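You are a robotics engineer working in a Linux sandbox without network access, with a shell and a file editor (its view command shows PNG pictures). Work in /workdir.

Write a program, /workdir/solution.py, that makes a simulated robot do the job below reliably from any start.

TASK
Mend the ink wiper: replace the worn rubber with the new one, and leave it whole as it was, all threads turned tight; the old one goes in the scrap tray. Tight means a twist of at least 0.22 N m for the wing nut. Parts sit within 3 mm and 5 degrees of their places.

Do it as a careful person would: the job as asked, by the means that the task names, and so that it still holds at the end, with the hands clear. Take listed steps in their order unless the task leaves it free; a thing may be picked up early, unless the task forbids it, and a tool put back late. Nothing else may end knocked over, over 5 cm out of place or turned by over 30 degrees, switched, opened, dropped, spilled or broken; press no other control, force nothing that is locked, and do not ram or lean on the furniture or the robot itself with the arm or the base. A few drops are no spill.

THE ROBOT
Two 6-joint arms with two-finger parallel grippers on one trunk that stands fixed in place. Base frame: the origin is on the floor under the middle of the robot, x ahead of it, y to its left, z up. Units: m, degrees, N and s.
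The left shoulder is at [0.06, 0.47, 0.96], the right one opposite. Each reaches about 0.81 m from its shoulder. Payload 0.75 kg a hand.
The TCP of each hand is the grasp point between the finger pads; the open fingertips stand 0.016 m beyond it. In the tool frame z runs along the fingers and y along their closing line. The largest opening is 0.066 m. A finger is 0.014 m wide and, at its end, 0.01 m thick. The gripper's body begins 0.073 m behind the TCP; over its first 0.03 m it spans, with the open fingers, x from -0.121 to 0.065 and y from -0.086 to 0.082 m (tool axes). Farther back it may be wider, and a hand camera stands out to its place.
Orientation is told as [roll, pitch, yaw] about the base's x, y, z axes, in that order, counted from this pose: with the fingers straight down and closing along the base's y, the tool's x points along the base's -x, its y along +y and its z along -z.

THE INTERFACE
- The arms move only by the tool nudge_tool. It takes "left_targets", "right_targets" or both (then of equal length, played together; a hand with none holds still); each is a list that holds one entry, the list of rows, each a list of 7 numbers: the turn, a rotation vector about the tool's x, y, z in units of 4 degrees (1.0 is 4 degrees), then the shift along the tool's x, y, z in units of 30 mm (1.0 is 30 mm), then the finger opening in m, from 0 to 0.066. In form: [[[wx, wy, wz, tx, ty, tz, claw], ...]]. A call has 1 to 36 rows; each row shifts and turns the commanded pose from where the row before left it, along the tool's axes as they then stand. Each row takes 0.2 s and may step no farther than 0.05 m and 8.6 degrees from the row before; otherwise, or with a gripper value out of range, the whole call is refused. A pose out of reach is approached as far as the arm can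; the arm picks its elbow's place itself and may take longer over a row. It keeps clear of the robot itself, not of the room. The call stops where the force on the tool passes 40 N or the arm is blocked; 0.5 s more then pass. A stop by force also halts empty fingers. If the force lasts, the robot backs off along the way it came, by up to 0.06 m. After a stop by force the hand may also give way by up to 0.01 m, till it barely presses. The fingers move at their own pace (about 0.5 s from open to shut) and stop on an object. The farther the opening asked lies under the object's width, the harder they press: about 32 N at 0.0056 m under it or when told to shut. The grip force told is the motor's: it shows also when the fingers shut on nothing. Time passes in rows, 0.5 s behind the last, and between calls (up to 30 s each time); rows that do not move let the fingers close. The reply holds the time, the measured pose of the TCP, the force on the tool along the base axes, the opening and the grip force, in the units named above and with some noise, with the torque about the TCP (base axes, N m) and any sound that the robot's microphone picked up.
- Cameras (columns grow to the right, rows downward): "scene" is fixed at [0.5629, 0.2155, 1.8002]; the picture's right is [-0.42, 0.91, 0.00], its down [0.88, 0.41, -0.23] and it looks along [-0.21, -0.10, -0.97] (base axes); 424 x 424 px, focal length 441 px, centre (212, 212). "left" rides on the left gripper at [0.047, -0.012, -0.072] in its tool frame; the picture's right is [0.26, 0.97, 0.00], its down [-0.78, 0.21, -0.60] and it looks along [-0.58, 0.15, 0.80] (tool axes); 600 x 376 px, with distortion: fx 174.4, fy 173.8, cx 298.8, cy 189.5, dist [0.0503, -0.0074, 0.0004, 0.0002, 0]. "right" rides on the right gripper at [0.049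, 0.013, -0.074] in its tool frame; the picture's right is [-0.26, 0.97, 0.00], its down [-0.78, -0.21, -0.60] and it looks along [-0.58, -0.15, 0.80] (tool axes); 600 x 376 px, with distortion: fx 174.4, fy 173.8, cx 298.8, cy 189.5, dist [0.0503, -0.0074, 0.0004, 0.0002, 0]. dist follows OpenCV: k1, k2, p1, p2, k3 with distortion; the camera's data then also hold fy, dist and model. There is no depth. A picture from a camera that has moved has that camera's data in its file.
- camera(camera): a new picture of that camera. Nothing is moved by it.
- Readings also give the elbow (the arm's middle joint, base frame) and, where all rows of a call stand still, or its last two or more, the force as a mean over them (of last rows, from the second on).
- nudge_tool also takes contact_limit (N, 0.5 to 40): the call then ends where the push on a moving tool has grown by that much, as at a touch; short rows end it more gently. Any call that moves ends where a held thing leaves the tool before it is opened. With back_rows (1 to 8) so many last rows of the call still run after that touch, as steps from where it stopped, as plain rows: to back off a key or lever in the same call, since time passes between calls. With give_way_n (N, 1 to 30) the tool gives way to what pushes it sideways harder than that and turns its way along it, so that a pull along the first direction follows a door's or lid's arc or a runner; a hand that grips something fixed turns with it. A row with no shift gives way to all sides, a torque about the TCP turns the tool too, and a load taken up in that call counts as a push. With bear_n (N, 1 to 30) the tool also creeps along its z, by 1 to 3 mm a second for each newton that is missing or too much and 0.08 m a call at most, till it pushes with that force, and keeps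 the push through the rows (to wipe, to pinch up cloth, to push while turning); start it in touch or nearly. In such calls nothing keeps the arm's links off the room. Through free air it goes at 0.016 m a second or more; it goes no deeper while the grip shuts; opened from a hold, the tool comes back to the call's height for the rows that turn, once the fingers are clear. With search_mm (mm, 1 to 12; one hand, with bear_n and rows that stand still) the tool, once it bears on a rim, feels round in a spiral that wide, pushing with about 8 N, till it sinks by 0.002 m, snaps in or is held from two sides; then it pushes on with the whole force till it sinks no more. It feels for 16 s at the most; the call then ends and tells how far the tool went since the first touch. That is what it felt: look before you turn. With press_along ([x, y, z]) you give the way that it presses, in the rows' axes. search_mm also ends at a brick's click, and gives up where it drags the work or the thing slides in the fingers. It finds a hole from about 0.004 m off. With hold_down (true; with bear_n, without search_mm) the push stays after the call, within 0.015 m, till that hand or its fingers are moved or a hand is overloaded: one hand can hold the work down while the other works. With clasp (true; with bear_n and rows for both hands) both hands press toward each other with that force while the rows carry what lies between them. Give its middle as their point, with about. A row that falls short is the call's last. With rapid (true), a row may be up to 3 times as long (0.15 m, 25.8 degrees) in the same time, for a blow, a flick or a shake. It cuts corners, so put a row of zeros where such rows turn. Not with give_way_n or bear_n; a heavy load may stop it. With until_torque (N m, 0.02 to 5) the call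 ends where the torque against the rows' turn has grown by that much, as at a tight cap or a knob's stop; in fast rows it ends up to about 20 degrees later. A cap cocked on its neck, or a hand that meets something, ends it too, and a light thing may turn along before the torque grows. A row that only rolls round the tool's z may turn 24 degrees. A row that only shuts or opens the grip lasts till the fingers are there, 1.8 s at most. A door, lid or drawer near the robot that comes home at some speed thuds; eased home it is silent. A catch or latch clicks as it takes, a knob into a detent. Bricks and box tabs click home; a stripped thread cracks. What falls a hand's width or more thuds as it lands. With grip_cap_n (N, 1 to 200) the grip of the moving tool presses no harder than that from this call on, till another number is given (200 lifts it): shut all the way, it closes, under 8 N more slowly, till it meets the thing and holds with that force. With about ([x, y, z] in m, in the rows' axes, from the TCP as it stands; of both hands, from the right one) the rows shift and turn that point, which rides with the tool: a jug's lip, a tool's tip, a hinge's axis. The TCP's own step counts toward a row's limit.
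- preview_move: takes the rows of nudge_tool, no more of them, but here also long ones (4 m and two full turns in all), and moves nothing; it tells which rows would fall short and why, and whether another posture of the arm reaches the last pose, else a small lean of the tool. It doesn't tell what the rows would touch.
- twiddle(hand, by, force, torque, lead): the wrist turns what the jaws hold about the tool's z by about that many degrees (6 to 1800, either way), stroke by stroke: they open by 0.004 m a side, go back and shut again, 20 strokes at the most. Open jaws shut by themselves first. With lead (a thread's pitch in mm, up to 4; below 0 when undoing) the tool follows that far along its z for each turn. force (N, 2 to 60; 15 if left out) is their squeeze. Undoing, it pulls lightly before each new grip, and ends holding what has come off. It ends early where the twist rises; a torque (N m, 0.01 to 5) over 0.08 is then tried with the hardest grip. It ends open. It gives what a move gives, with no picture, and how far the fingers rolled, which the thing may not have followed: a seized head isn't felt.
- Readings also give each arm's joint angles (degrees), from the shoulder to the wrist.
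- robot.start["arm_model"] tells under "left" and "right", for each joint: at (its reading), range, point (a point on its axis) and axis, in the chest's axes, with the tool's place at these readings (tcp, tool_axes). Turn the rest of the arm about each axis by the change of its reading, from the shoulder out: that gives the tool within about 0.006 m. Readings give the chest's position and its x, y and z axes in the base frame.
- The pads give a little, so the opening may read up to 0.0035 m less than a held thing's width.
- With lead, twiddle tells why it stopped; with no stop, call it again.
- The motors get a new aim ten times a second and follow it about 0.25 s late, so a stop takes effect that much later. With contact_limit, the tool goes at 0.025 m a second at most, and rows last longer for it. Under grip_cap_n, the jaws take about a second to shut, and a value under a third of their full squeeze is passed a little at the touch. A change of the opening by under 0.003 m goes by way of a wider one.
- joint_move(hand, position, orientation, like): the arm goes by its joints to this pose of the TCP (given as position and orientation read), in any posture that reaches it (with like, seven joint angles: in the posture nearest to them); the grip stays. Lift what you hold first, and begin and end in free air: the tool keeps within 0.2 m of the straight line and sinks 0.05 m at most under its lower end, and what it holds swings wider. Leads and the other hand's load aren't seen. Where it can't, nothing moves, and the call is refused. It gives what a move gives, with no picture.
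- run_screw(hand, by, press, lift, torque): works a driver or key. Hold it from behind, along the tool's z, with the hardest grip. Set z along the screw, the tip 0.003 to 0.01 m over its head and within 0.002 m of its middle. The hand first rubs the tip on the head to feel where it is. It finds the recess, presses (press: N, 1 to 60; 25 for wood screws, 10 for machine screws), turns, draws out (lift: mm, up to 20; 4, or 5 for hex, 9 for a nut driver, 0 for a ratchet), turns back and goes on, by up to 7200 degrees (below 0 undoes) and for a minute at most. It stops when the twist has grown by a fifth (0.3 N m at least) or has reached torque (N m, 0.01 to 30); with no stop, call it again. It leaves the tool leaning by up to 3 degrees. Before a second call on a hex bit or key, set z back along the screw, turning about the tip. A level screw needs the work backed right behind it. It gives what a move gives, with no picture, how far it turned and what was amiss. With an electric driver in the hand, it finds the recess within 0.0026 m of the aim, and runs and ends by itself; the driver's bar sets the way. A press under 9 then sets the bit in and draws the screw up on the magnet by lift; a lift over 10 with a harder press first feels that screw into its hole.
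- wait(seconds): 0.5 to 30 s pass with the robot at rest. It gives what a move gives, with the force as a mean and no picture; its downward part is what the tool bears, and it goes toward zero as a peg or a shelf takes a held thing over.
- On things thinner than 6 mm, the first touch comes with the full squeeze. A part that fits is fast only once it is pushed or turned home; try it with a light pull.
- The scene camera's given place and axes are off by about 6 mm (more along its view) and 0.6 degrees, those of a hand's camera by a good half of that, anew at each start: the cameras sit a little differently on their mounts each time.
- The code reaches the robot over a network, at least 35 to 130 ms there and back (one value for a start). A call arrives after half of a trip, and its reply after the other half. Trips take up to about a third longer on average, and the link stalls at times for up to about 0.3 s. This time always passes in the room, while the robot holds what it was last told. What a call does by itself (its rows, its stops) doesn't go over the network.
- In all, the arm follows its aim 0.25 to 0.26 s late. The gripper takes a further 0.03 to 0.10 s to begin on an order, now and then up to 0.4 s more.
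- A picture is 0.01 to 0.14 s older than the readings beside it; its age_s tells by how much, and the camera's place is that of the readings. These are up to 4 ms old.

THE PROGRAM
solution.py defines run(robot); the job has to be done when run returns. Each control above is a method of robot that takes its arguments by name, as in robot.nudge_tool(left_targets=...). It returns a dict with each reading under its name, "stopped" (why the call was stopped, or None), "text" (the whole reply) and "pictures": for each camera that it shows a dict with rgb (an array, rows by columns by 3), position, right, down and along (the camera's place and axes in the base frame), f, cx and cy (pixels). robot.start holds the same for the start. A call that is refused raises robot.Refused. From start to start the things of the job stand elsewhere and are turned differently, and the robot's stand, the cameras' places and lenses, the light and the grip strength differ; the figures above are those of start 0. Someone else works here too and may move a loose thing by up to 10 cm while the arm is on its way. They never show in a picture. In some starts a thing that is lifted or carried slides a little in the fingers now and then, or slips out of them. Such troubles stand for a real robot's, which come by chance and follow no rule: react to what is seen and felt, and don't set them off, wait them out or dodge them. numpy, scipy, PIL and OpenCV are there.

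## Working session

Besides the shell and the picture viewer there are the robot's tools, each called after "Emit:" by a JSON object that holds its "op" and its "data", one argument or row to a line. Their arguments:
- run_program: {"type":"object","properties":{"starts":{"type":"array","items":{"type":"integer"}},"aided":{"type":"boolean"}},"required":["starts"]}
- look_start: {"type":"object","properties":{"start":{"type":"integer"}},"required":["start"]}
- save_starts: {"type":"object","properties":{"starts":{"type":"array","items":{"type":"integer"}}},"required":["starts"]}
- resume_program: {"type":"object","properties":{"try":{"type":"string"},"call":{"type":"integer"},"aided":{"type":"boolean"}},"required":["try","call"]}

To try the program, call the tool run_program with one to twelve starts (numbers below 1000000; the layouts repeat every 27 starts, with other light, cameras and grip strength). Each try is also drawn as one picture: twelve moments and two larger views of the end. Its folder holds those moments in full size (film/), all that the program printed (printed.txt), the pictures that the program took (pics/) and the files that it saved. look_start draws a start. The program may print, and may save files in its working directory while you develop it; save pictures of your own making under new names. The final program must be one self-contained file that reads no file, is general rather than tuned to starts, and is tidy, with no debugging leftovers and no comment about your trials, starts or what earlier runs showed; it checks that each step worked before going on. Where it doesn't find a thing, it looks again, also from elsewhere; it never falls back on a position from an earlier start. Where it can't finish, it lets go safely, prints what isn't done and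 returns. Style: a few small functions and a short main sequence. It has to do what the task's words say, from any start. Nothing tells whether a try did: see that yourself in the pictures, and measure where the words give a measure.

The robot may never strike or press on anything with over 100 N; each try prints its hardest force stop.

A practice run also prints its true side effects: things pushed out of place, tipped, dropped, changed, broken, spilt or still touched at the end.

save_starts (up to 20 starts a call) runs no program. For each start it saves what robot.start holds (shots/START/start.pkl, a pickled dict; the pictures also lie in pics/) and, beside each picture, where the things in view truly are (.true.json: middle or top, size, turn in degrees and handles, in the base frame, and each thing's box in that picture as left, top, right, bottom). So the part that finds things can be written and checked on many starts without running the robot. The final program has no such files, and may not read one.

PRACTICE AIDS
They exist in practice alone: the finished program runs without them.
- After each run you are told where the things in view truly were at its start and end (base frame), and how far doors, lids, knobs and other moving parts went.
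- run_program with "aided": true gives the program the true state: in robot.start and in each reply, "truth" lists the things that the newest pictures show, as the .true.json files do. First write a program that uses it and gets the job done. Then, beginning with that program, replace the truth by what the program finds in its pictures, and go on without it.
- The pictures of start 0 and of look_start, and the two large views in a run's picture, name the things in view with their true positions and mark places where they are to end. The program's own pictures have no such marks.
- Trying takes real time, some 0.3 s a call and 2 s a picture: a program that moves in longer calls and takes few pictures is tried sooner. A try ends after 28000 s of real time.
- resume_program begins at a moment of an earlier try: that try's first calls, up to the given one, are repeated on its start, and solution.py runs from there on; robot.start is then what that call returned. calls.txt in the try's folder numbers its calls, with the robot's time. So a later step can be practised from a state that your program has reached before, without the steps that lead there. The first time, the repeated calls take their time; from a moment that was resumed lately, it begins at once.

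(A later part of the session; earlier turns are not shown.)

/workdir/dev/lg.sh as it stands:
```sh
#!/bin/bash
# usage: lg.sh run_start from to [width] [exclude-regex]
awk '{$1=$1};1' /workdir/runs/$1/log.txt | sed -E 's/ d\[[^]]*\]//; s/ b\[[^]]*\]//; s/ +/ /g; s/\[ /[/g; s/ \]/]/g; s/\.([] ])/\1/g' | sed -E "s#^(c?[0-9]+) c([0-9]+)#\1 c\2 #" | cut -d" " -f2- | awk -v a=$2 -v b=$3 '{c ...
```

Emit:
{"op": "run_program", "data": {
  "starts": [109,112,115,118,121,122,124,125,127,128,130,131],
  "aided": true
}}

```text
start 109: the program ran to its end; ended at 1857 s after 1483 calls; force stops 0; side effects: none; picture: runs/033_start109/film.png
truly, at the start (base frame, m): wiper handle middle [0.432, 0.018, 0.767], turned -35.0 degrees; new rubber middle [0.289, 0.234, 0.769], turned -122.0 degrees; clamp bar middle [0.418, -0.001, 0.772], turned -35.0 degrees; wing nut middle [0.373, 0.03, 0.785], turned -35.0 degrees; wing nut middle [0.463, -0.033, 0.785], turned -35.0 degrees; worn rubber middle [0.412, -0.011, 0.764], turned -35.0 degrees; tray top [0.351, -0.257, 0.754], turned -104.0 degrees; scrap tray middle [0.351, -0.257, 0.765], turned -104.0 degrees; rubber band middle [0.409, -0.431, 0.751], turned -90.0 degrees; spares board middle [0.333, 0.253, 0.759], turned -103.0 degrees; cord offcut middle [0.461, -0.432, 0.752]; jar lid middle [0.514, -0.476, 0.813], turned -90.0 degrees; pigment jar middle [0.514, -0.476, 0.784], turned -90.0 degrees; lead connector middle [0.689, -0.289, 0.755], turned 95.0 degrees; rubber band middle [0.439, -0.5, 0.755], turned -90.0 degrees; rubber band middle [0.438, -0.499, 0.751], turned -90.0 degrees
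truly, at the end (base frame, m): wiper handle middle [0.441, 0.021, 0.767], turned -32.0 degrees; new rubber middle [0.422, -0.009, 0.764], turned -32.0 degrees; clamp bar middle [0.429, 0.001, 0.772], turned -32.0 degrees; wing nut middle [0.382, 0.03, 0.785], turned 156.0 degrees; wing nut middle [0.475, -0.028, 0.785], turned -89.0 degrees; worn rubber middle [0.352, -0.261, 0.758], turned -14.0 degrees; tray top [0.351, -0.257, 0.754], turned -104.0 degrees; cardboard sheet middle [0.325, -0.59, 0.752], turned -90.0 degrees; masking tape wad middle [0.382, -0.565, 0.758], turned -115.0 degrees; bottle cap middle [0.504, -0.603, 0.89], turned -162.0 degrees; rubber band middle [0.43, -0.505, 0.754], turned -90.0 degrees; rubber band middle [0.409, -0.431, 0.751], turned -90.0 degrees; rubber band middle [0.432, -0.501, 0.752], turned -90.0 degrees; rubber band middle [0.439, -0.5, 0.755], turned -90.0 degrees; cardboard disc middle [0.433, -0.56, 0.751], turned -90.0 degrees; rubber band middle [0.438, -0.499, 0.751], turned -90.0 degrees
Beginning again: the clamp bar is not where it was
Beginning again: the wiper does not sit in the fingers as it should
Beginning again: the left arm was stopped: stopped in row 1 (left hand): the held thing left the tool; the commanded pose is now the measured one
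The wiper is mended.

start 112: the program ran to its end; ended at 1571 s after 1280 calls; force stops 0; side effects: none; picture: runs/033_start112/film.png
truly, at the start (base frame, m): wiper handle middle [0.408, 0.033, 0.767], turned -75.0 degrees; new rubber middle [0.469, 0.241, 0.772], turned -48.0 degrees; clamp bar middle [0.385, 0.027, 0.772], turned -75.0 degrees; wing nut middle [0.371, 0.08, 0.785], turned -75.0 degrees; wing nut middle [0.4, -0.026, 0.785], turned -75.0 degrees; worn rubber middle [0.374, 0.024, 0.764], turned -75.0 degrees; tray top [0.443, -0.182, 0.754], turned -82.0 degrees; scrap tray middle [0.443, -0.182, 0.765], turned -82.0 degrees; rubber band middle [0.509, -0.331, 0.751], turned -90.0 degrees; spares board middle [0.454, 0.326, 0.759], turned -104.0 degrees; rubber band middle [0.53, -0.405, 0.754], turned -90.0 degrees; rubber band middle [0.532, -0.401, 0.752], turned -90.0 degrees; jar lid middle [0.614, -0.376, 0.813], turned -90.0 degrees; rubber band middle [0.539, -0.4, 0.755], turned -90.0 degrees; rubber band middle [0.538, -0.399, 0.751], turned -90.0 degrees; pigment jar middle [0.614, -0.376, 0.784], turned -90.0 degrees
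truly, at the end (base frame, m): wiper handle middle [0.399, 0.023, 0.767], turned -78.0 degrees; new rubber middle [0.365, 0.016, 0.764], turned -78.0 degrees; clamp bar middle [0.376, 0.019, 0.772], turned -78.0 degrees; wing nut middle [0.365, 0.072, 0.785], turned 118.0 degrees; wing nut middle [0.388, -0.036, 0.785], turned -100.0 degrees; worn rubber middle [0.44, -0.184, 0.758], turned -173.0 degrees; tray top [0.443, -0.182, 0.754], turned -82.0 degrees; cardboard sheet middle [0.425, -0.49, 0.752], turned -90.0 degrees; masking tape wad middle [0.482, -0.465, 0.758], turned -115.0 degrees; bottle cap middle [0.604, -0.503, 0.89], turned -162.0 degrees; spares board middle [0.454, 0.326, 0.759], turned -104.0 degrees; rubber band middle [0.536, -0.513, 0.752], turned -90.0 degrees; masking tape wad middle [0.544, -0.529, 0.759], turned -138.0 degrees; cardboard disc middle [0.533, -0.46, 0.751], turned -90.0 degrees; rubber band middle [0.53, -0.405, 0.754], turned -90.0 degrees; rubber band middle [0.532, -0.401, 0.752], turned -90.0 degrees
Beginning again: the wing nut is not where it was
The wiper is mended.

start 115: the program ran to its end; ended at 1672 s after 1494 calls; force stops 0; side effects: none; picture: runs/033_start115/film.png
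truly, at the start (base frame, m): wiper handle middle [0.503, 0.075, 0.767], turned -103.0 degrees; new rubber middle [0.51, 0.34, 0.77], turned 22.0 degrees; clamp bar middle [0.48, 0.08, 0.772], turned -103.0 degrees; wing nut middle [0.492, 0.134, 0.785], turned -103.0 degrees; wing nut middle [0.467, 0.027, 0.785], turned -103.0 degrees; worn rubber middle [0.468, 0.083, 0.764], turned -103.0 degrees; tray top [0.59, -0.094, 0.754], turned -89.0 degrees; scrap tray middle [0.59, -0.094, 0.765], turned -89.0 degrees; rubber band middle [0.609, -0.281, 0.751], turned -90.0 degrees; cord offcut middle [0.661, -0.282, 0.752]; spares board middle [0.549, 0.382, 0.759], turned -107.0 degrees; jar lid middle [0.714, -0.326, 0.813], turned -90.0 degrees; cardboard sheet middle [0.525, -0.44, 0.752], turned -90.0 degrees; pigment jar middle [0.714, -0.326, 0.784], turned -90.0 degrees; cardboard disc middle [0.633, -0.41, 0.751], turned -90.0 degrees
truly, at the end (base frame, m): wiper handle middle [0.504, 0.072, 0.767], turned -104.0 degrees; new rubber middle [0.469, 0.08, 0.764], turned -104.0 degrees; clamp bar middle [0.48, 0.077, 0.772], turned -104.0 degrees; wing nut middle [0.494, 0.131, 0.785], turned 82.0 degrees; wing nut middle [0.468, 0.024, 0.785], turned 149.0 degrees; worn rubber middle [0.589, -0.093, 0.758], turned -173.0 degrees; tray top [0.59, -0.094, 0.754], turned -89.0 degrees; cardboard sheet middle [0.525, -0.44, 0.752], turned -90.0 degrees; spares board middle [0.55, 0.382, 0.759], turned -107.0 degrees
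The wiper is mended.

start 118: the program ran to its end; ended at 1489 s after 1238 calls; force stops 0; side effects: none; picture: runs/033_start118/film.png
truly, at the start (base frame, m): wiper handle middle [0.404, 0.165, 0.767], turned -93.0 degrees; new rubber middle [0.384, 0.393, 0.768], turned 83.0 degrees; clamp bar middle [0.381, 0.166, 0.772], turned -93.0 degrees; wing nut middle [0.383, 0.221, 0.785], turned -93.0 degrees; wing nut middle [0.378, 0.111, 0.785], turned -93.0 degrees; worn rubber middle [0.369, 0.167, 0.764], turned -93.0 degrees; tray top [0.465, -0.055, 0.754], turned -84.0 degrees; scrap tray middle [0.465, -0.055, 0.765], turned -84.0 degrees; spares board middle [0.452, 0.407, 0.759], turned -78.0 degrees; cloth scrap middle [0.576, 0.558, 0.751]; flowered cloth middle [0.693, 0.462, 0.753]; foam offcut middle [0.685, 0.394, 0.752]; jar lid middle [0.614, -0.326, 0.813], turned -90.0 degrees
truly, at the end (base frame, m): wiper handle middle [0.401, 0.168, 0.767], turned -90.0 degrees; new rubber middle [0.366, 0.168, 0.764], turned -90.0 degrees; clamp bar middle [0.378, 0.168, 0.772], turned -90.0 degrees; wing nut middle [0.377, 0.223, 0.785], turned 83.0 degrees; wing nut middle [0.378, 0.113, 0.785], turned 161.0 degrees; worn rubber middle [0.461, -0.054, 0.758], turned -175.0 degrees; tray top [0.465, -0.055, 0.754], turned -84.0 degrees; cardboard sheet middle [0.425, -0.44, 0.752], turned -90.0 degrees; spares board middle [0.452, 0.407, 0.759], turned -78.0 degrees; masking tape wad middle [0.544, -0.479, 0.759], turned -138.0 degrees; ink bottle middle [0.604, -0.453, 0.822], turned -162.0 degrees; bottle cap middle [0.672, -0.495, 0.89], turned -162.0 degrees; cardboard disc middle [0.572, -0.385, 0.751], turned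 -90.0 degrees; bottle cap middle [0.606, -0.391, 0.785], turned -90.0 degrees; rubber band middle [0.509, -0.281, 0.751], turned -90.0 degrees; small bottle middle [0.606, -0.391, 0.77], turned -90.0 degrees
The wiper is mended.

start 121: the program ran to its end; ended at 1559 s after 1311 calls; force stops 0; side effects: none; picture: runs/033_start121/film.png
truly, at the start (base frame, m): wiper handle middle [0.461, 0.078, 0.767], turned -77.0 degrees; new rubber middle [0.542, 0.386, 0.762], turned -16.0 degrees; clamp bar middle [0.438, 0.073, 0.772], turned -77.0 degrees; wing nut middle [0.425, 0.126, 0.785], turned -77.0 degrees; wing nut middle [0.451, 0.019, 0.785], turned -77.0 degrees; worn rubber middle [0.427, 0.07, 0.764], turned -77.0 degrees; tray top [0.54, -0.128, 0.754], turned -105.0 degrees; scrap tray middle [0.54, -0.128, 0.765], turned -105.0 degrees; rubber band middle [0.559, -0.281, 0.751], turned -90.0 degrees; spares board middle [0.473, 0.368, 0.759], turned -101.0 degrees; cord offcut middle [0.611, -0.282, 0.752]
truly, at the end (base frame, m): wiper handle middle [0.461, 0.076, 0.767], turned -73.0 degrees; new rubber middle [0.427, 0.065, 0.764], turned -73.0 degrees; clamp bar middle [0.438, 0.069, 0.772], turned -73.0 degrees; wing nut middle [0.422, 0.121, 0.785], turned 104.0 degrees; wing nut middle [0.455, 0.016, 0.785], turned 174.0 degrees; worn rubber middle [0.538, -0.123, 0.758], turned 166.0 degrees; tray top [0.54, -0.128, 0.754], turned -105.0 degrees; cardboard sheet middle [0.475, -0.44, 0.752], turned -90.0 degrees; spares board middle [0.473, 0.368, 0.759], turned -101.0 degrees
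The wiper is mended.

start 122: the program ran to its end; ended at 1517 s after 1297 calls; force stops 0; side effects: none; picture: runs/033_start122/film.png
truly, at the start (base frame, m): wiper handle middle [0.432, -0.008, 0.767], turned -113.0 degrees; new rubber middle [0.436, 0.32, 0.768], turned -129.0 degrees; clamp bar middle [0.41, 0.001, 0.772], turned -113.0 degrees; wing nut middle [0.431, 0.051, 0.785], turned -113.0 degrees; wing nut middle [0.389, -0.05, 0.785], turned -113.0 degrees; worn rubber middle [0.399, 0.005, 0.764], turned -113.0 degrees; tray top [0.478, -0.192, 0.754], turned -83.0 degrees; spares board middle [0.436, 0.301, 0.759], turned -84.0 degrees; scrap tray middle [0.478, -0.192, 0.765], turned -83.0 degrees
truly, at the end (base frame, m): wiper handle middle [0.43, -0.011, 0.767], turned -112.0 degrees; new rubber middle [0.398, 0.002, 0.764], turned -112.0 degrees; clamp bar middle [0.408, -0.002, 0.772], turned -112.0 degrees; wing nut middle [0.428, 0.049, 0.785], turned 75.0 degrees; wing nut middle [0.388, -0.053, 0.785], turned 84.0 degrees; worn rubber middle [0.476, -0.193, 0.758], turned -174.0 degrees; tray top [0.478, -0.192, 0.754], turned -83.0 degrees; cardboard sheet middle [0.425, -0.54, 0.752], turned -90.0 degrees; masking tape wad middle [0.482, -0.515, 0.758], turned -115.0 degrees; bottle cap middle [0.604, -0.553, 0.89], turned -162.0 degrees; cardboard disc middle [0.533, -0.51, 0.751], turned -90.0 degrees; spares board middle [0.436, 0.301, 0.759], turned -84.0 degrees; rubber band middle [0.536, -0.563, 0.752], turned -90.0 degrees; masking tape wad middle [0.544, -0.579, 0.759], turned -138.0 degrees; rubber band middle [0.508, -0.381, 0.751], turned -90.0 degrees; ink bottle middle [0.604, -0.553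, 0.822], turned -162.0 degrees
The wiper is mended.

start 124: the program ran to its end; ended at 1674 s after 1427 calls; force stops 0; side effects: none; picture: runs/033_start124/film.png
truly, at the start (base frame, m): wiper handle middle [0.423, 0.038, 0.767], turned -43.0 degrees; new rubber middle [0.341, 0.282, 0.769], turned 94.0 degrees; clamp bar middle [0.407, 0.021, 0.772], turned -43.0 degrees; wing nut middle [0.367, 0.058, 0.785], turned -43.0 degrees; wing nut middle [0.448, -0.016, 0.785], turned -43.0 degrees; worn rubber middle [0.4, 0.012, 0.764], turned -43.0 degrees; tray top [0.41, -0.178, 0.754], turned -106.0 degrees; scrap tray middle [0.41, -0.178, 0.765], turned -106.0 degrees; spares board middle [0.382, 0.313, 0.759], turned -97.0 degrees
truly, at the end (base frame, m): wiper handle middle [0.425, 0.038, 0.767], turned -45.0 degrees; new rubber middle [0.401, 0.013, 0.764], turned -45.0 degrees; clamp bar middle [0.409, 0.021, 0.772], turned -45.0 degrees; wing nut middle [0.37, 0.06, 0.785], turned 127.0 degrees; wing nut middle [0.448, -0.017, 0.785], turned -149.0 degrees; worn rubber middle [0.411, -0.177, 0.758], turned -16.0 degrees; tray top [0.41, -0.178, 0.754], turned -106.0 degrees; cardboard sheet middle [0.375, -0.54, 0.752], turned -90.0 degrees; masking tape wad middle [0.432, -0.515, 0.758], turned -115.0 degrees; bottle cap middle [0.554, -0.553, 0.89], turned -162.0 degrees; spares board middle [0.382, 0.313, 0.759], turned -97.0 degrees; cardboard disc middle [0.483, -0.51, 0.751], turned -90.0 degrees; rubber band middle [0.48, -0.455, 0.754], turned -90.0 degrees; rubber band middle [0.486, -0.563, 0.752], turned -90.0 degrees; rubber band middle [0.482, -0.451, 0.752], turned -90.0 degrees; rubber band middle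 [0.489, -0.45, 0.755], turned -90.0 degrees
The wiper is mended.

start 125: the program ran to its end; ended at 1820 s after 1531 calls; force stops 0; side effects: none; picture: runs/033_start125/film.png
truly, at the start (base frame, m): wiper handle middle [0.496, 0.107, 0.767], turned -65.0 degrees; new rubber middle [0.448, 0.448, 0.769], turned -152.0 degrees; clamp bar middle [0.474, 0.097, 0.772], turned -65.0 degrees; wing nut middle [0.451, 0.147, 0.785], turned -65.0 degrees; wing nut middle [0.498, 0.047, 0.785], turned -65.0 degrees; worn rubber middle [0.464, 0.092, 0.764], turned -65.0 degrees; tray top [0.467, -0.146, 0.754], turned -73.0 degrees; scrap tray middle [0.467, -0.146, 0.765], turned -73.0 degrees; spares board middle [0.454, 0.355, 0.759], turned -96.0 degrees; cloth scrap middle [0.576, 0.508, 0.751]; flowered cloth middle [0.693, 0.411, 0.753]; foam offcut middle [0.685, 0.344, 0.752]; rubber band middle [0.508, -0.331, 0.751], turned -90.0 degrees; cord offcut middle [0.561, -0.332, 0.752]
truly, at the end (base frame, m): wiper handle middle [0.494, 0.105, 0.767], turned -64.0 degrees; new rubber middle [0.463, 0.089, 0.764], turned -63.0 degrees; clamp bar middle [0.473, 0.094, 0.772], turned -64.0 degrees; wing nut middle [0.449, 0.144, 0.785], turned -57.0 degrees; wing nut middle [0.498, 0.045, 0.785], turned -99.0 degrees; worn rubber middle [0.469, -0.148, 0.758], turned -163.0 degrees; tray top [0.467, -0.146, 0.754], turned -73.0 degrees; cardboard sheet middle [0.425, -0.49, 0.752], turned -90.0 degrees; masking tape wad middle [0.482, -0.465, 0.758], turned -115.0 degrees; bottle cap middle [0.604, -0.503, 0.89], turned -162.0 degrees; spares board middle [0.454, 0.355, 0.759], turned -96.0 degrees; rubber band middle [0.536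, -0.513, 0.752], turned -90.0 degrees; cardboard disc middle [0.533, -0.46, 0.751], turned -90.0 degrees; masking tape wad middle [0.544, -0.529, 0.759], turned -138.0 degrees; ink bottle middle [0.604, -0.503, 0.822], turned -162.0 degrees; rubber band middle [0.508, -0.331, 0.751], turned -90.0 degrees
Beginning again: a wing nut does not get tight
The wiper is mended.

start 127: the program ran to its end; ended at 1425 s after 1204 calls; force stops 0; side effects: none; picture: runs/033_start127/film.png
truly, at the start (base frame, m): wiper handle middle [0.455, 0.078, 0.767], turned -130.0 degrees; new rubber middle [0.399, 0.392, 0.769], turned 158.0 degrees; clamp bar middle [0.437, 0.093, 0.772], turned -130.0 degrees; wing nut middle [0.472, 0.136, 0.785], turned -130.0 degrees; wing nut middle [0.402, 0.051, 0.785], turned -130.0 degrees; worn rubber middle [0.428, 0.101, 0.764], turned -130.0 degrees; tray top [0.399, -0.182, 0.754], turned -79.0 degrees; scrap tray middle [0.399, -0.182, 0.765], turned -79.0 degrees; spares board middle [0.389, 0.344, 0.759], turned -82.0 degrees; rubber band middle [0.458, -0.331, 0.751], turned -90.0 degrees; cord offcut middle [0.511, -0.332, 0.752]; foam offcut middle [0.635, 0.344, 0.752]; flowered cloth middle [0.643, 0.411, 0.753]; jar lid middle [0.564, -0.376, 0.813], turned -90.0 degrees; cloth scrap middle [0.526, 0.508, 0.751]; rubber band middle [0.488, -0.399, 0.751], turned -90.0 degrees
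truly, at the end (base frame, m): wiper handle middle [0.453, 0.071, 0.767], turned -129.0 degrees; new rubber middle [0.426, 0.092, 0.764], turned -129.0 degrees; clamp bar middle [0.435, 0.085, 0.772], turned -129.0 degrees; wing nut middle [0.47, 0.128, 0.785], turned -179.0 degrees; wing nut middle [0.4, 0.043, 0.785], turned 9.0 degrees; worn rubber middle [0.406, -0.191, 0.758], turned -170.0 degrees; tray top [0.399, -0.182, 0.754], turned -79.0 degrees; cardboard sheet middle [0.375, -0.49, 0.752], turned -90.0 degrees; masking tape wad middle [0.432, -0.465, 0.758], turned -115.0 degrees; bottle cap middle [0.554, -0.503, 0.89], turned -162.0 degrees; spares board middle [0.389, 0.343, 0.759], turned -82.0 degrees; rubber band middle [0.486, -0.513, 0.752], turned -90.0 degrees; masking tape wad middle [0.494, -0.529, 0.759], turned -138.0 degrees; cardboard disc middle [0.483, -0.46, 0.751], turned -90.0 degrees; ink bottle middle [0.554, -0.503, 0.822], turned -162.0 degrees; rubber band middle [0.488, -0.399, 0.751], turned -90.0 degrees
Beginning again: the left arm was stopped: stopped in row 13 (left hand): the held thing left the tool; the commanded pose is now the measured one
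The wiper is mended.

start 128: the program ran to its end; ended at 1699 s after 1437 calls; force stops 0; side effects: none; picture: runs/033_start128/film.png
truly, at the start (base frame, m): wiper handle middle [0.433, 0.079, 0.767], turned -90.0 degrees; new rubber middle [0.326, 0.322, 0.77], turned -91.0 degrees; clamp bar middle [0.409, 0.079, 0.772], turned -90.0 degrees; wing nut middle [0.409, 0.134, 0.785], turned -90.0 degrees; wing nut middle [0.409, 0.024, 0.785], turned -90.0 degrees; worn rubber middle [0.398, 0.079, 0.764], turned -90.0 degrees; tray top [0.398, -0.176, 0.754], turned -91.0 degrees; scrap tray middle [0.398, -0.176, 0.765], turned -91.0 degrees; spares board middle [0.362, 0.36, 0.759], turned -96.0 degrees; rubber band middle [0.459, -0.331, 0.751], turned -90.0 degrees
truly, at the end (base frame, m): wiper handle middle [0.435, 0.081, 0.767], turned -86.0 degrees; new rubber middle [0.4, 0.078, 0.764], turned -86.0 degrees; clamp bar middle [0.411, 0.079, 0.772], turned -86.0 degrees; wing nut middle [0.408, 0.134, 0.785], turned 90.0 degrees; wing nut middle [0.415, 0.024, 0.785], turned 164.0 degrees; worn rubber middle [0.406, -0.182, 0.758], turned 178.0 degrees; tray top [0.398, -0.176, 0.754], turned -91.0 degrees; cardboard sheet middle [0.375, -0.49, 0.752], turned -90.0 degrees; spares board middle [0.362, 0.36, 0.759], turned -96.0 degrees; masking tape wad middle [0.432, -0.465, 0.758], turned -115.0 degrees; bottle cap middle [0.554, -0.503, 0.89], turned -162.0 degrees; rubber band middle [0.486, -0.513, 0.752], turned -90.0 degrees; masking tape wad middle [0.494, -0.529, 0.759], turned -138.0 degrees; cardboard disc middle [0.483, -0.46, 0.751], turned -90.0 degrees; rubber band middle [0.495, -0.517, 0.751],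 turned -90.0 degrees; ink bottle middle [0.554, -0.503, 0.822], turned -162.0 degrees
The wiper is mended.

start 130: the program ran to its end; ended at 2488 s after 2303 calls; force stops 0; side effects: none; picture: runs/033_start130/film.png
truly, at the start (base frame, m): wiper handle middle [0.464, 0.04, 0.767], turned -71.0 degrees; new rubber middle [0.511, 0.267, 0.765], turned 92.0 degrees; clamp bar middle [0.442, 0.033, 0.772], turned -71.0 degrees; wing nut middle [0.425, 0.085, 0.785], turned -71.0 degrees; wing nut middle [0.46, -0.019, 0.785], turned -71.0 degrees; worn rubber middle [0.431, 0.029, 0.764], turned -71.0 degrees; tray top [0.476, -0.223, 0.754], turned -115.0 degrees; scrap tray middle [0.476, -0.223, 0.765], turned -115.0 degrees; spares board middle [0.441, 0.28, 0.759], turned -98.0 degrees; rubber band middle [0.508, -0.381, 0.751], turned -90.0 degrees; cord offcut middle [0.561, -0.382, 0.752]; jar lid middle [0.614, -0.426, 0.813], turned -90.0 degrees; rubber band middle [0.539, -0.45, 0.755], turned -90.0 degrees; rubber band middle [0.532, -0.451, 0.752], turned -90.0 degrees; pigment jar middle [0.614, -0.426, 0.784], turned -90.0 degrees; masking tape wad middle [0.482, -0.515, 0.758], turned -115.0 degrees
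truly, at the end (base frame, m): wiper handle middle [0.464, 0.04, 0.767], turned -68.0 degrees; new rubber middle [0.432, 0.027, 0.764], turned -68.0 degrees; clamp bar middle [0.443, 0.031, 0.772], turned -69.0 degrees; wing nut middle [0.422, 0.082, 0.785], turned -61.0 degrees; wing nut middle [0.463, -0.02, 0.785], turned 96.0 degrees; worn rubber middle [0.473, -0.228, 0.758], turned -26.0 degrees; tray top [0.473, -0.225, 0.754], turned -114.0 degrees; cardboard sheet middle [0.425, -0.54, 0.752], turned -90.0 degrees; masking tape wad middle [0.482, -0.515, 0.758], turned -115.0 degrees; bottle cap middle [0.604, -0.553, 0.89], turned -162.0 degrees; cardboard disc middle [0.533, -0.51, 0.751], turned -90.0 degrees; rubber band middle [0.536, -0.563, 0.752], turned -90.0 degrees; rubber band middle [0.532, -0.451, 0.752], turned -90.0 degrees; masking tape wad middle [0.544, -0.579, 0.759], turned -138.0 degrees; rubber band middle [0.539, -0.45, 0.755], turned -90.0 degrees; rubber band middle [0.508, -0.381, 0.751], turned -90.0 degrees
Beginning again: the wing nut does not get to its place
The wiper is mended.

start 131: the program ran to its end; ended at 1482 s after 1215 calls; force stops 0; side effects: none; picture: runs/033_start131/film.png
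truly, at the start (base frame, m): wiper handle middle [0.432, -0.103, 0.767], turned -42.0 degrees; new rubber middle [0.458, 0.165, 0.769], turned -86.0 degrees; clamp bar middle [0.416, -0.12, 0.772], turned -42.0 degrees; wing nut middle [0.375, -0.084, 0.785], turned -42.0 degrees; wing nut middle [0.457, -0.157, 0.785], turned -42.0 degrees; worn rubber middle [0.408, -0.129, 0.764], turned -42.0 degrees; tray top [0.454, -0.328, 0.754], turned -86.0 degrees; spares board middle [0.438, 0.196, 0.759], turned -101.0 degrees; scrap tray middle [0.454, -0.328, 0.765], turned -86.0 degrees; rubber band middle [0.509, -0.481, 0.751], turned -90.0 degrees; jar lid middle [0.614, -0.526, 0.813], turned -90.0 degrees; cord offcut middle [0.561, -0.482, 0.752]; pigment jar middle [0.614, -0.526, 0.784], turned -90.0 degrees; rubber band middle [0.539, -0.55, 0.755], turned -90.0 degrees; rubber band middle [0.53, -0.555, 0.754], turned -90.0 degrees; rubber band middle [0.532, -0.551, 0.752], turned -90.0 degrees
truly, at the end (base frame, m): wiper handle middle [0.435, -0.099, 0.767], turned -42.0 degrees; new rubber middle [0.412, -0.125, 0.764], turned -42.0 degrees; clamp bar middle [0.419, -0.117, 0.772], turned -42.0 degrees; wing nut middle [0.378, -0.08, 0.785], turned -18.0 degrees; wing nut middle [0.46, -0.154, 0.785], turned 91.0 degrees; worn rubber middle [0.454, -0.327, 0.758], turned 4.0 degrees; tray top [0.454, -0.328, 0.754], turned -86.0 degrees; cardboard sheet middle [0.425, -0.64, 0.752], turned -90.0 degrees; masking tape wad middle [0.482, -0.615, 0.758], turned -115.0 degrees; rubber band middle [0.509, -0.481, 0.751], turned -90.0 degrees; scrap tray middle [0.454, -0.328, 0.765], turned -86.0 degrees; rubber band middle [0.53, -0.555, 0.754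], turned -90.0 degrees; rubber band middle [0.532, -0.551, 0.752], turned -90.0 degrees; rubber band middle [0.539, -0.55, 0.755], turned -90.0 degrees; rubber band middle [0.538, -0.549, 0.751], turned -90.0 degrees; bottle cap middle [0.604, -0.653, 0.89], turned -162.0 degrees
The wiper is mended.
```

```bash
cd /workdir/dev; mkdir -p old/v33; cp p*.py z_*.py old/v33/; t(){ c=$(grep "TROUBLE.*$2" /workdir/runs/033_start$1/log.txt | head -1 | sed -E 's/^ *[0-9]+ c([0-9]+).*/\1/'); echo "== $1 $c"; ./lg.sh 033_start$1 $((c-$3)) $((c+$4)) 175 "${6:-XXX}" | tail -$5; }; t 125 "not get tight" 75 0 22; t 130 "does not get to" 200 0 44 'creep|release|closed|locate wiper|examine|relate'
```

```text
== 125 1353
c1285  creep 52.9>50.7 of 50.1 [-0.3 -0.3 -0.3] tilt1.5
c1289  STOP stopped in row 3 (right hand): the torque grew by the amount asked; the commanded pose is now the measured one
c1289  wind -> True roll 129 z 28.0 w3.1 T-0.02 F[1.7, 0.9, 1.5]
c1295  creep 52.1>68.3 of 68.1 [-0.2 0.2 -0.1] tilt0.0
c1295  tighten wing nut1
c1295  approach wing nut1 -1 90
c1295  examine wing nut1
c1300  locate wiper [10.8 -13.5 1.1 -1.1 0.1 24.6] s0.92 n340 k2
c1302  locate wiper [0.6 0.9 -1.1 0.6 0.3 0.1] s0.97 n328 k2
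c1302  size_up -> [26 42.4] fit z 27.5 s0.72 true [-54.8 -0.1 35 6]t0 [55 0.1 36 41]t0
c1302  poise right wing nut1 -1 90
c1304  locate wiper [-1 -0 0.7 0 -0.4 -0.4] s0.73 n235 k2
c1304  size_up -> [26 41.2] fit z 26.5 s0.73 true [-54.8 -0.1 35 6]t0 [55 0.1 36 41]t0
c1320  creep 68.2>50.6 of 48.0 TOUCH [-0.8 -0.8 -0] tilt0.5
c1322  closed w3.1 [1.2 0.6 25.2]
c1353  TROUBLE a wing nut does not get tight
c1353  free_hands
== 130 
c0  ===== true_up wiper
c0  survey
```

```bash
cd /workdir/dev; wc -l p*.py; cat mk.sh mkdev.sh; ls /workdir/runs | tail -15
```

```text
   92 p1_base.py
  285 p2_vision.py
   57 p2b_fingers.py
   86 p2c_nut.py
  299 p3_arm.py
  240 p4_bench.py
  167 p5_plan.py
  246 p6_job.py
  153 p7_nuts.py
  140 p8_main.py
   60 plansim.py
 1825 total
#!/bin/bash
cd /workdir/dev; out=../solution.py; : > $out
for f in "$@"; do cat $f >> $out; printf '\n\n' >> $out; done
python -m py_compile $out
#!/bin/bash
# usage: mkdev.sh [resume state file or -] [detail 0/1] [extra files]
cd /workdir/dev; r=${1:--}; [ "$r" = - ] && echo "RESUME=None" > z_cfg.py || echo "RESUME='/workdir/runs/$r'" > z_cfg.py; echo "DETAIL=${2:-0}" >> z_cfg.py
./mk.sh p1_base.py p2_vision.py p2b_fingers.py p2c_nut.py p3_arm.py p4_bench.py p5_plan.py p6_job.py p7_nuts.py p8_main.py z_cfg.py z_log.py "${@:3}"; python lint.py
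032_start88
032_start96
032_start99
033_start109
033_start112
033_start115
033_start118
033_start121
033_start122
033_start124
033_start125
033_start127
033_start128
033_start130
033_start131
```

```bash
cd /workdir/dev; cat p1_base.py p3_arm.py
```

```text
"""Mend the ink wiper: nuts off, bar off, worn rubber to the tray, new rubber on, bar on, nuts tight."""
from collections import namedtuple
from itertools import product

import cv2
import numpy as np
from scipy.ndimage import map_coordinates
from scipy.spatial.transform import Rotation

# ---------------------------------------------------------------- frames


def frame(rot=np.eye(3), at=(0, 0, 0)):
    T = np.eye(4)
    T[:3, :3], T[:3, 3] = rot, at
    return T


def shift(x=0, y=0, z=0):
    return frame(at=(x, y, z))


def turn(axes, degrees):
    return frame(Rotation.from_euler(axes, degrees, degrees=True).as_matrix())


def twist(v):
    return frame(Rotation.from_rotvec(v[3:]).as_matrix(), v[:3])


def rotvec(T):
    return Rotation.from_matrix(T[:3, :3]).as_rotvec()


def inv(T):
    return frame(T[:3, :3].T, -T[:3, :3].T @ T[:3, 3])


def apply(T, points):
    return np.asarray(points) @ T[:3, :3].T + T[:3, 3]


def unit(v):
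    return v / np.maximum(np.linalg.norm(v, axis=-1, keepdims=True), 1e-12)


def heading(T):
    return np.degrees(np.arctan2(T[1, 0], T[0, 0]))


def gap(A, B):
    return np.linalg.norm(A[:3, 3] - B[:3, 3])


def angle(A, B):
    return np.degrees(np.linalg.norm(rotvec(inv(A) @ B)))


def slant(A, B):
    """The angle between the z axes of two poses."""
    return np.degrees(np.arccos(np.clip(A[:3, 2] @ B[:3, 2], -1, 1)))


def near(A, B, distance, degrees):
    return gap(A, B) < distance and angle(A, B) < degrees


def wrap(degrees):
    return (degrees + 180) % 360 - 180


def flat(T, height):
    """The level pose at this height that lies under or over a pose."""
    return shift(*T[:2, 3], height) @ turn('z', heading(T))


def blend(A, B, part):
    return frame(A[:3, :3] @ Rotation.from_rotvec(part * rotvec(inv(A) @ B)).as_matrix(),
                 A[:3, 3] + part * (B[:3, 3] - A[:3, 3]))


DOWN = frame(np.diag([-1.0, 1.0, -1.0]))


class Trouble(Exception):
    """A step could not be done."""


class NoWay(Trouble):
    """There is no room or reach for a move."""


# ---------------------------------------------------------------- the arms

OPEN = .066
JOINTS = [0, 1, 3, 4, 5, 6]
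NIMBLE = [0, 4, 5]  # the joints with little play: base, wrist pitch and roll
PLAY = np.radians([.1, .7, .3, .1, .2, .15])  # how far a command must lead each joint before it moves
STIFFNESS = np.array([43, 265, 227, 10, 37, 10])  # N m per radian
HANG = np.array([0, 10.5, 5.5, 0, 0, 0])  # each joint hangs under its command as if the tool bore so many N
WRIST, TIP = .2, .016  # from the wrist to the TCP, and on to the fingertips
SPAN, REACH = .606, .59  # from the shoulder to the wrist: stretched out, and as far as is used
ROLL = 166
KEEP_OUT = ((.09, .255), (WRIST, .232))  # for the hand's body and the wrist: how far behind the TCP, and the least x
FRICTION, TOUCH = 3, 7.5  # N: what the joints' friction reads as, and the reading that means a touch
CRUISE = BENCH + .085


class Arm:
    """One arm with its camera: kinematics, latest readings, and moves that take up the play of the joints."""

    def __init__(self, robot, side):
        self.robot, self.side = robot, side
        model = robot.start['arm_model'][side]
        chest = frame(np.transpose(robot.start['chest axes']), robot.start['chest position'])
        self.tool = chest @ frame(Rotation.from_matrix(np.transpose(model['tool_axes'])).as_matrix(), model['tcp'])
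        axes = unit(np.array(model['axis'])[JOINTS] @ chest[:3, :3].T)
        self.signs = np.where([1, 0, 0, 0, 0, 1], np.sign(axes[:, 2]), 1)  # base and roll count anticlockwise
        self.axes, self.zero = axes * self.signs[:, None], np.radians(model['at'])[JOINTS] * self.signs
        self.points = apply(chest, np.array(model['point'])[JOINTS])
        self.axes[5], self.points[5] = -self.tool[:3, 2], self.tool[:3, 3]  # so that its rows are pure rolls
        self.shoulder = self.points[1]
        self.skew, self.offset = np.eye(3), np.zeros(3)  # from the pose as read to the true one
        self.bias = np.zeros(6)  # how much more each joint has lately been found to hang
        self.opening, self.adrift = OPEN, True
        self.held, self.hold = None, None  # what the fingers hold, and its pose in the tool frame
        self.snags = []  # poses at which the present step has gone wrong
        self.note(robot.start)
        self.command = self.q + self.sag(self.q)
        self.mount = inv(self.pose) @ View(robot.start['pictures'][side]).pose

    def forward(self, q):
        """The tool's pose as read at these joint angles, and its Jacobian."""
        T, lines = np.eye(4), []
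        for point, axis, change in zip(self.points, self.axes, q - self.zero):
            lines.append((apply(T, point), T[:3, :3] @ axis))
            T = T @ shift(*point) @ twist(np.r_[0, 0, 0, axis * change]) @ shift(*-point)
        T = T @ self.tool
        points, axes = np.swapaxes(lines, 0, 1)
        return T, np.c_[np.cross(axes, T[:3, 3] - points), axes].T

    def solve(self, pose, q):
        """The joint angles for a true pose, found from q on."""
        read = frame(self.skew.T @ pose[:3, :3], pose[:3, 3] - self.offset)
        for _ in range(40):
            T, jacobian = self.forward(q)
            miss = np.r_[read[:3, 3] - T[:3, 3], rotvec(read @ inv(T))]
            if np.abs(miss).max() < 1e-5:
                return q
            step = np.linalg.solve(jacobian.T @ jacobian + 1e-6 * np.eye(6), jacobian.T @ miss)
            q = q + step * min(1, .3 / np.abs(step).max())
        raise Trouble(f'the {self.side} arm cannot reach {pose[:3, 3].round(2)}')

    def wrist(self, poses):
        """From the shoulder to the wrist, for true poses of the tool."""
        return poses[..., :3, 3] - self.offset - WRIST * poses[..., :3, 2] @ self.skew - self.shoulder

    def forearm(self, poses):
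        """The forearm's direction in the tool's axes, and the distance from the shoulder to the wrist."""
        wrist = self.wrist(poses)
        length = np.linalg.norm(wrist, axis=-1, keepdims=True)
        dip = np.arccos(np.minimum(length / SPAN, 1)) - np.arcsin(wrist[..., 2:] / length)
        way = np.concatenate([unit(wrist[..., :2]) * np.cos(dip), -np.sin(dip)], -1) @ self.skew.T
        return (way[..., None] * poses[..., :3, :3]).sum(-2), length[..., 0]

    def roll_for(self, poses):
        """About what the last joint reads at these poses; at 0 the camera is on the shoulder's side."""
        way = self.forearm(poses)[0]
        return np.degrees(np.arctan2(-way[..., 1], -way[..., 0]))

    def rolled(self, pose, roll):
        return pose @ turn('z', self.roll_for(pose) - roll)

    def room(self, poses):
        """How much nearer to the robot's trunk the hand could come."""
        x, lean = poses[..., 0, 3] - self.offset[0], poses[..., :3, 2] @ self.skew[:, 0]
        return np.min([x - behind * lean - least for behind, least in KEEP_OUT], 0)

    def effort(self, poses):
        """0 at poses where the arm works with ease, more near its limits, and infinite where it should not go."""
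        (way, length), roll, room = self.forearm(shift(z=.03) @ poses), np.abs(self.roll_for(poses)), self.room(poses)
        effort = np.maximum(length - .56, 0) * 40 + np.maximum(roll - 130, 0) / 60 + np.maximum(.03 - room, 0) * 40
        for snag in self.snags:
            distance = np.linalg.norm(poses[..., :2, 3] - snag[:2, 3], axis=-1)
            effort = effort + .3 * (distance < .05) + ((distance < .012) & (poses[..., :3, 0] @ snag[:3, 0] > .97))
        return np.where((length < REACH) & (way[..., 2] < .94) & (roll < ROLL) & (room > 0), effort, np.inf)

    def toward(self, pose, height):
        """The pose at this height over another, drawn in or out as far as the arm's reach asks."""
        pose = shift(max(-self.room(pose), 0), 0, height - pose[2, 3]) @ pose
        wrist = self.wrist(pose)
        excess = np.linalg.norm(wrist[:2]) - np.sqrt((REACH + .006) ** 2 - wrist[2] ** 2)
        return shift(*-unit(wrist[:2]) * max(excess, 0)) @ pose

    @property
    def aside(self):
        return shift(.26, .52 * np.sign(self.shoulder[1]), 1.02) @ turn('z', 20 * np.sign(self.shoulder[1])) @ DOWN

    @property
    def stowed(self):
        return gap(self.pose, self.aside) < .05

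    @property
    def pose(self):
        return frame(self.skew @ self.read[:3, :3], self.read[:3, 3] + self.offset)

    @property
    def load(self):
        return self.held.weight if self.held else 0

    @property
    def push(self):
        return self.reply[self.side + '_wrist_force'][2] + self.load

    @property
    def roll(self):
        return np.degrees(self.q[5])

    def anchor(self, seen, known):
        """Correct the readings so that a thing seen at one pose comes to lie at the other."""
        true = known @ inv(seen) @ self.pose
        self.skew, self.offset = true[:3, :3] @ self.read[:3, :3].T, true[:3, 3] - self.read[:3, 3]

    def level(self, seen):
        """Correct the readings' tilt and height by a thing that lies flat on the bench, and give its pose by them."""
        tool, tilt = shift(*self.pose[:3, 3]), frame((flat(seen, 0) @ inv(seen))[:3, :3])
        known = flat(tool @ tilt @ inv(tool) @ seen, BENCH)
        self.anchor(seen, known)
        return known

    def sag(self, q, push=0):
        """How far the command must lead the joints to carry the arm and its load, and to push down with this force."""
        return self.forward(q)[1][2] * (HANG + self.load - push) / STIFFNESS + self.bias

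    def note(self, reply):
        self.reply, side = reply, self.side
        self.read = shift(*reply[side + '_position']) @ turn('xyz', reply[side + '_orientation']) @ DOWN
        self.width = reply[side + '_width']
        self.q = self.solve(self.pose, np.radians(reply[side + '_joint angles'])[JOINTS] * self.signs)

    def split(self, start, end):
        """The commands from one to another, in as few steps as the rows allow."""
        A, B, change = self.forward(start)[0], self.forward(end)[0], np.degrees(np.abs(end - start))
        count = max(gap(A, B) / .048, max(angle(A, B), change[5]) / (8.2 if change[:5].any() else 23))
        return np.linspace(start, end, int(count) + 2)[1:]

    def send(self, commands, opening=None, **options):
        """Play a chain of joint commands; tell whether a torque limit ended it."""
        self.opening = self.opening if opening is None else opening
        commands = np.array(commands)
        commands[:, 5] = np.clip(commands[:, 5], -3, 3)
        commands = np.vstack([self.split(a, b) for a, b in zip([self.command, *commands], commands)])
        aims = [self.forward(q)[0] for q in [self.command, *commands]]
        steps = [inv(a) @ b for a, b in zip(aims, aims[1:])]
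        rows = [[*(np.degrees(rotvec(s)) / 4).tolist(), *(s[:3, 3] / .03).tolist(), float(self.opening)] for s in steps]
        before = self.q
        for first in range(0, len(rows), 36):
            self.note(self.robot.nudge_tool(**{self.side + '_targets': [rows[first:first + 36]]}, **options))
            self.command = commands[first:first + 36][-1]
            if stopped := self.reply['stopped']:
                self.command, self.adrift = self.q, True
                if 'until_torque' not in options:
                    raise Trouble(f'the {self.side} arm was stopped: {stopped}')
                return True
        if self.push < (FRICTION + TOUCH) / 2 and (not self.held.mounted if self.held else self.opening):
            self.learn(before, commands)
        return False

    def learn(self, q, commands):
        """Compare where a free move from q should have left the joints with where it has."""
        for aim in commands - self.sag(self.q):
            q = np.clip(q, aim - PLAY, aim + PLAY)
        self.bias[1:3] = np.clip(self.bias + .3 * np.clip(q - self.q, -.017, .017), -.02, .02)[1:3]

    def stow(self):
        """Go aside, and there set the command outright: at the start and after a stop it is only roughly known."""
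        if self.pose[2, 3] < CRUISE + .02:
            self.go(self.toward(self.pose, CRUISE + .04), pace=.02)
        self.go(self.aside, pace=.04)
        command = self.solve(self.aside, self.q)
        read = self.forward(command)[0]
        rpy = Rotation.from_matrix((read @ inv(DOWN))[:3, :3]).as_euler('xyz', degrees=True)
        self.note(self.robot.joint_move(hand=self.side, position=read[:3, 3].tolist(), orientation=rpy.tolist(),
                                        like=self.reply[self.side + '_joint angles']))
        self.command, self.adrift, self.bias = command, False, np.zeros(6)

    def go(self, target, opening=None, pace=.03):
        """Move in a straight line, rolling the wrist the way that its range allows."""
        first = self.pose
        roll = self.roll + wrap(self.roll_for(first) - self.roll) - self.roll_for(target)
        last = target @ turn('z', -roll)
        count = int(max(gap(first, last) / pace, angle(first, last) / 6, (angle(first, last) + abs(roll)) / 7.5)) + 1
        q, lead, commands = self.q, np.clip(self.command - self.q - self.sag(self.q), -PLAY, PLAY), []
        for part in np.arange(1, count + 1) / count:
            before, q = q, self.solve(blend(first, last, part) @ turn('z', part * roll), q)
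            q[5] = np.clip(q[5], -3, 3)
            lead = np.clip(lead + 4 * (q - before), -PLAY, PLAY)
            commands.append(q + lead + self.sag(q))
        self.send([(self.command + commands[0]) / 2, *commands, commands[-1]], opening)

    def travel(self, target, opening=None, height=CRUISE):
        """Go to a pose by way of a height that clears everything on the bench."""
        if gap(self.pose, shift(*target[:2, 3], self.pose[2, 3])) > .01 or angle(self.pose, target) > 10:
            if self.pose[2, 3] < height - .008:
                self.go(self.toward(self.pose, height), pace=.02)
            if target[2, 3] < height - .008:
                self.go(self.toward(target, height), opening)
        self.go(target, opening)

    def aim(self, goal):
        """The tool's pose that puts what it holds at a level goal, leaning as it does now."""
        held = self.pose @ self.hold
        return goal @ inv(flat(held, held[2, 3])) @ self.pose

    def miss(self, target):
        """How far the tool is off a pose, in x, y and heading."""
        return np.r_[target[:2, 3] - self.pose[:2, 3], rotvec(target @ inv(self.pose))[2]]

    def steer(self, target, rise=0):
        """One small step: the stiff joints make the rise, and the nimble ones bring the tool over the target."""
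        jacobian, sag = self.forward(self.q)[1], self.sag(self.q)
        step = np.linalg.solve(jacobian, [0, 0, rise, 0, 0, 0])
        step[NIMBLE] += np.linalg.solve(jacobian[np.ix_([0, 1, 5], NIMBLE)], self.miss(target))
        way = np.where(step < 0, -1, 1)
        lead = (self.command - self.q - sag) * way
        lead = np.where(np.isin(range(6), NIMBLE), np.clip(lead, -2 * PLAY, 2 * PLAY), lead if rise else 0)
        lead = np.maximum(lead, np.minimum(lead + 5 * np.abs(step), PLAY))
        self.send([self.q + step + lead * way + sag])

    def centre(self, target, within=.0004):
        for _ in range(4):
            if (np.abs(self.miss(target)) < (within, within, 15 * within)).all():
                break
            self.steer(target)

    def creep(self, target, pace=.003):
        """Rise or sink to a pose in small steps; tell whether the tool came down on something before it."""
        way, lost = np.sign(target[2, 3] - self.pose[2, 3]), 0
        while (left := (target[2, 3] - self.pose[2, 3]) * way) > .0007:
            before, step = self.pose[2, 3], np.clip(left, .0015, pace)
            self.steer(target, step * way)
            lost = max(0, lost + step - 1.5 * (self.pose[2, 3] - before) * way)
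            if way < 0 and self.push > (TOUCH if lost > .002 else TOUCH + FRICTION):
                return True
            if lost > .02:
                raise Trouble(f'something holds the {self.side} hand back')
        return False

    def alight(self, target, within=.0004):
        """Get to a pose closely from just over it; tell whether the tool was held up well short of it."""
        for _ in range(3):
            if abs(target[2, 3] - self.pose[2, 3]) > .0015 and self.creep(target):
                return self.pose[2, 3] > target[2, 3] + .004
            self.centre(target, within)
        return False

    def press(self, force):
        """Press down with this force from where the tool stands, or with none let it rest there."""
        self.send([self.q + self.sag(self.q, force and force + FRICTION)] * (2 if force else 1))

    def grip(self, opening):
        """Take all push off the tool, then shut or open the fingers."""
        self.held = None
        self.press(0)
        self.send([self.command], opening)

    def spin(self, roll, opening, pace=22, **options):
        """Set the fingers, then roll the last joint to this angle; tell whether a torque limit ended that."""
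        rolls = np.linspace(self.command[5], np.radians(roll), int(abs(roll - self.roll) / (pace - 1)) + 2)
        return self.send([np.r_[self.command[:5], r] for r in rolls], opening, **options)

    def face(self, target, opening):
        """Roll the last joint till the tool is turned like this pose."""
        self.spin(self.roll + self.roll_for(target) - self.roll_for(self.pose), opening)

    def look(self):
        view = View(self.robot.camera(camera=self.side)['pictures'][self.side])
        view.pose = self.pose @ self.mount
        mask_fingers(view, self.pose, self.width)
        return view

    def calibrate(self):
        """Find where the camera sits, by the fingers at three openings."""
        shots = []
        for opening in (.025, .045, OPEN):
            self.send([self.command] * 2, opening)
            shots.append((self.look(), self.width))
            shots[-1][0].clear[:] = 1
        mount, share = find_mount(shots, self.mount)
        if share > .6:
            self.mount = mount
```

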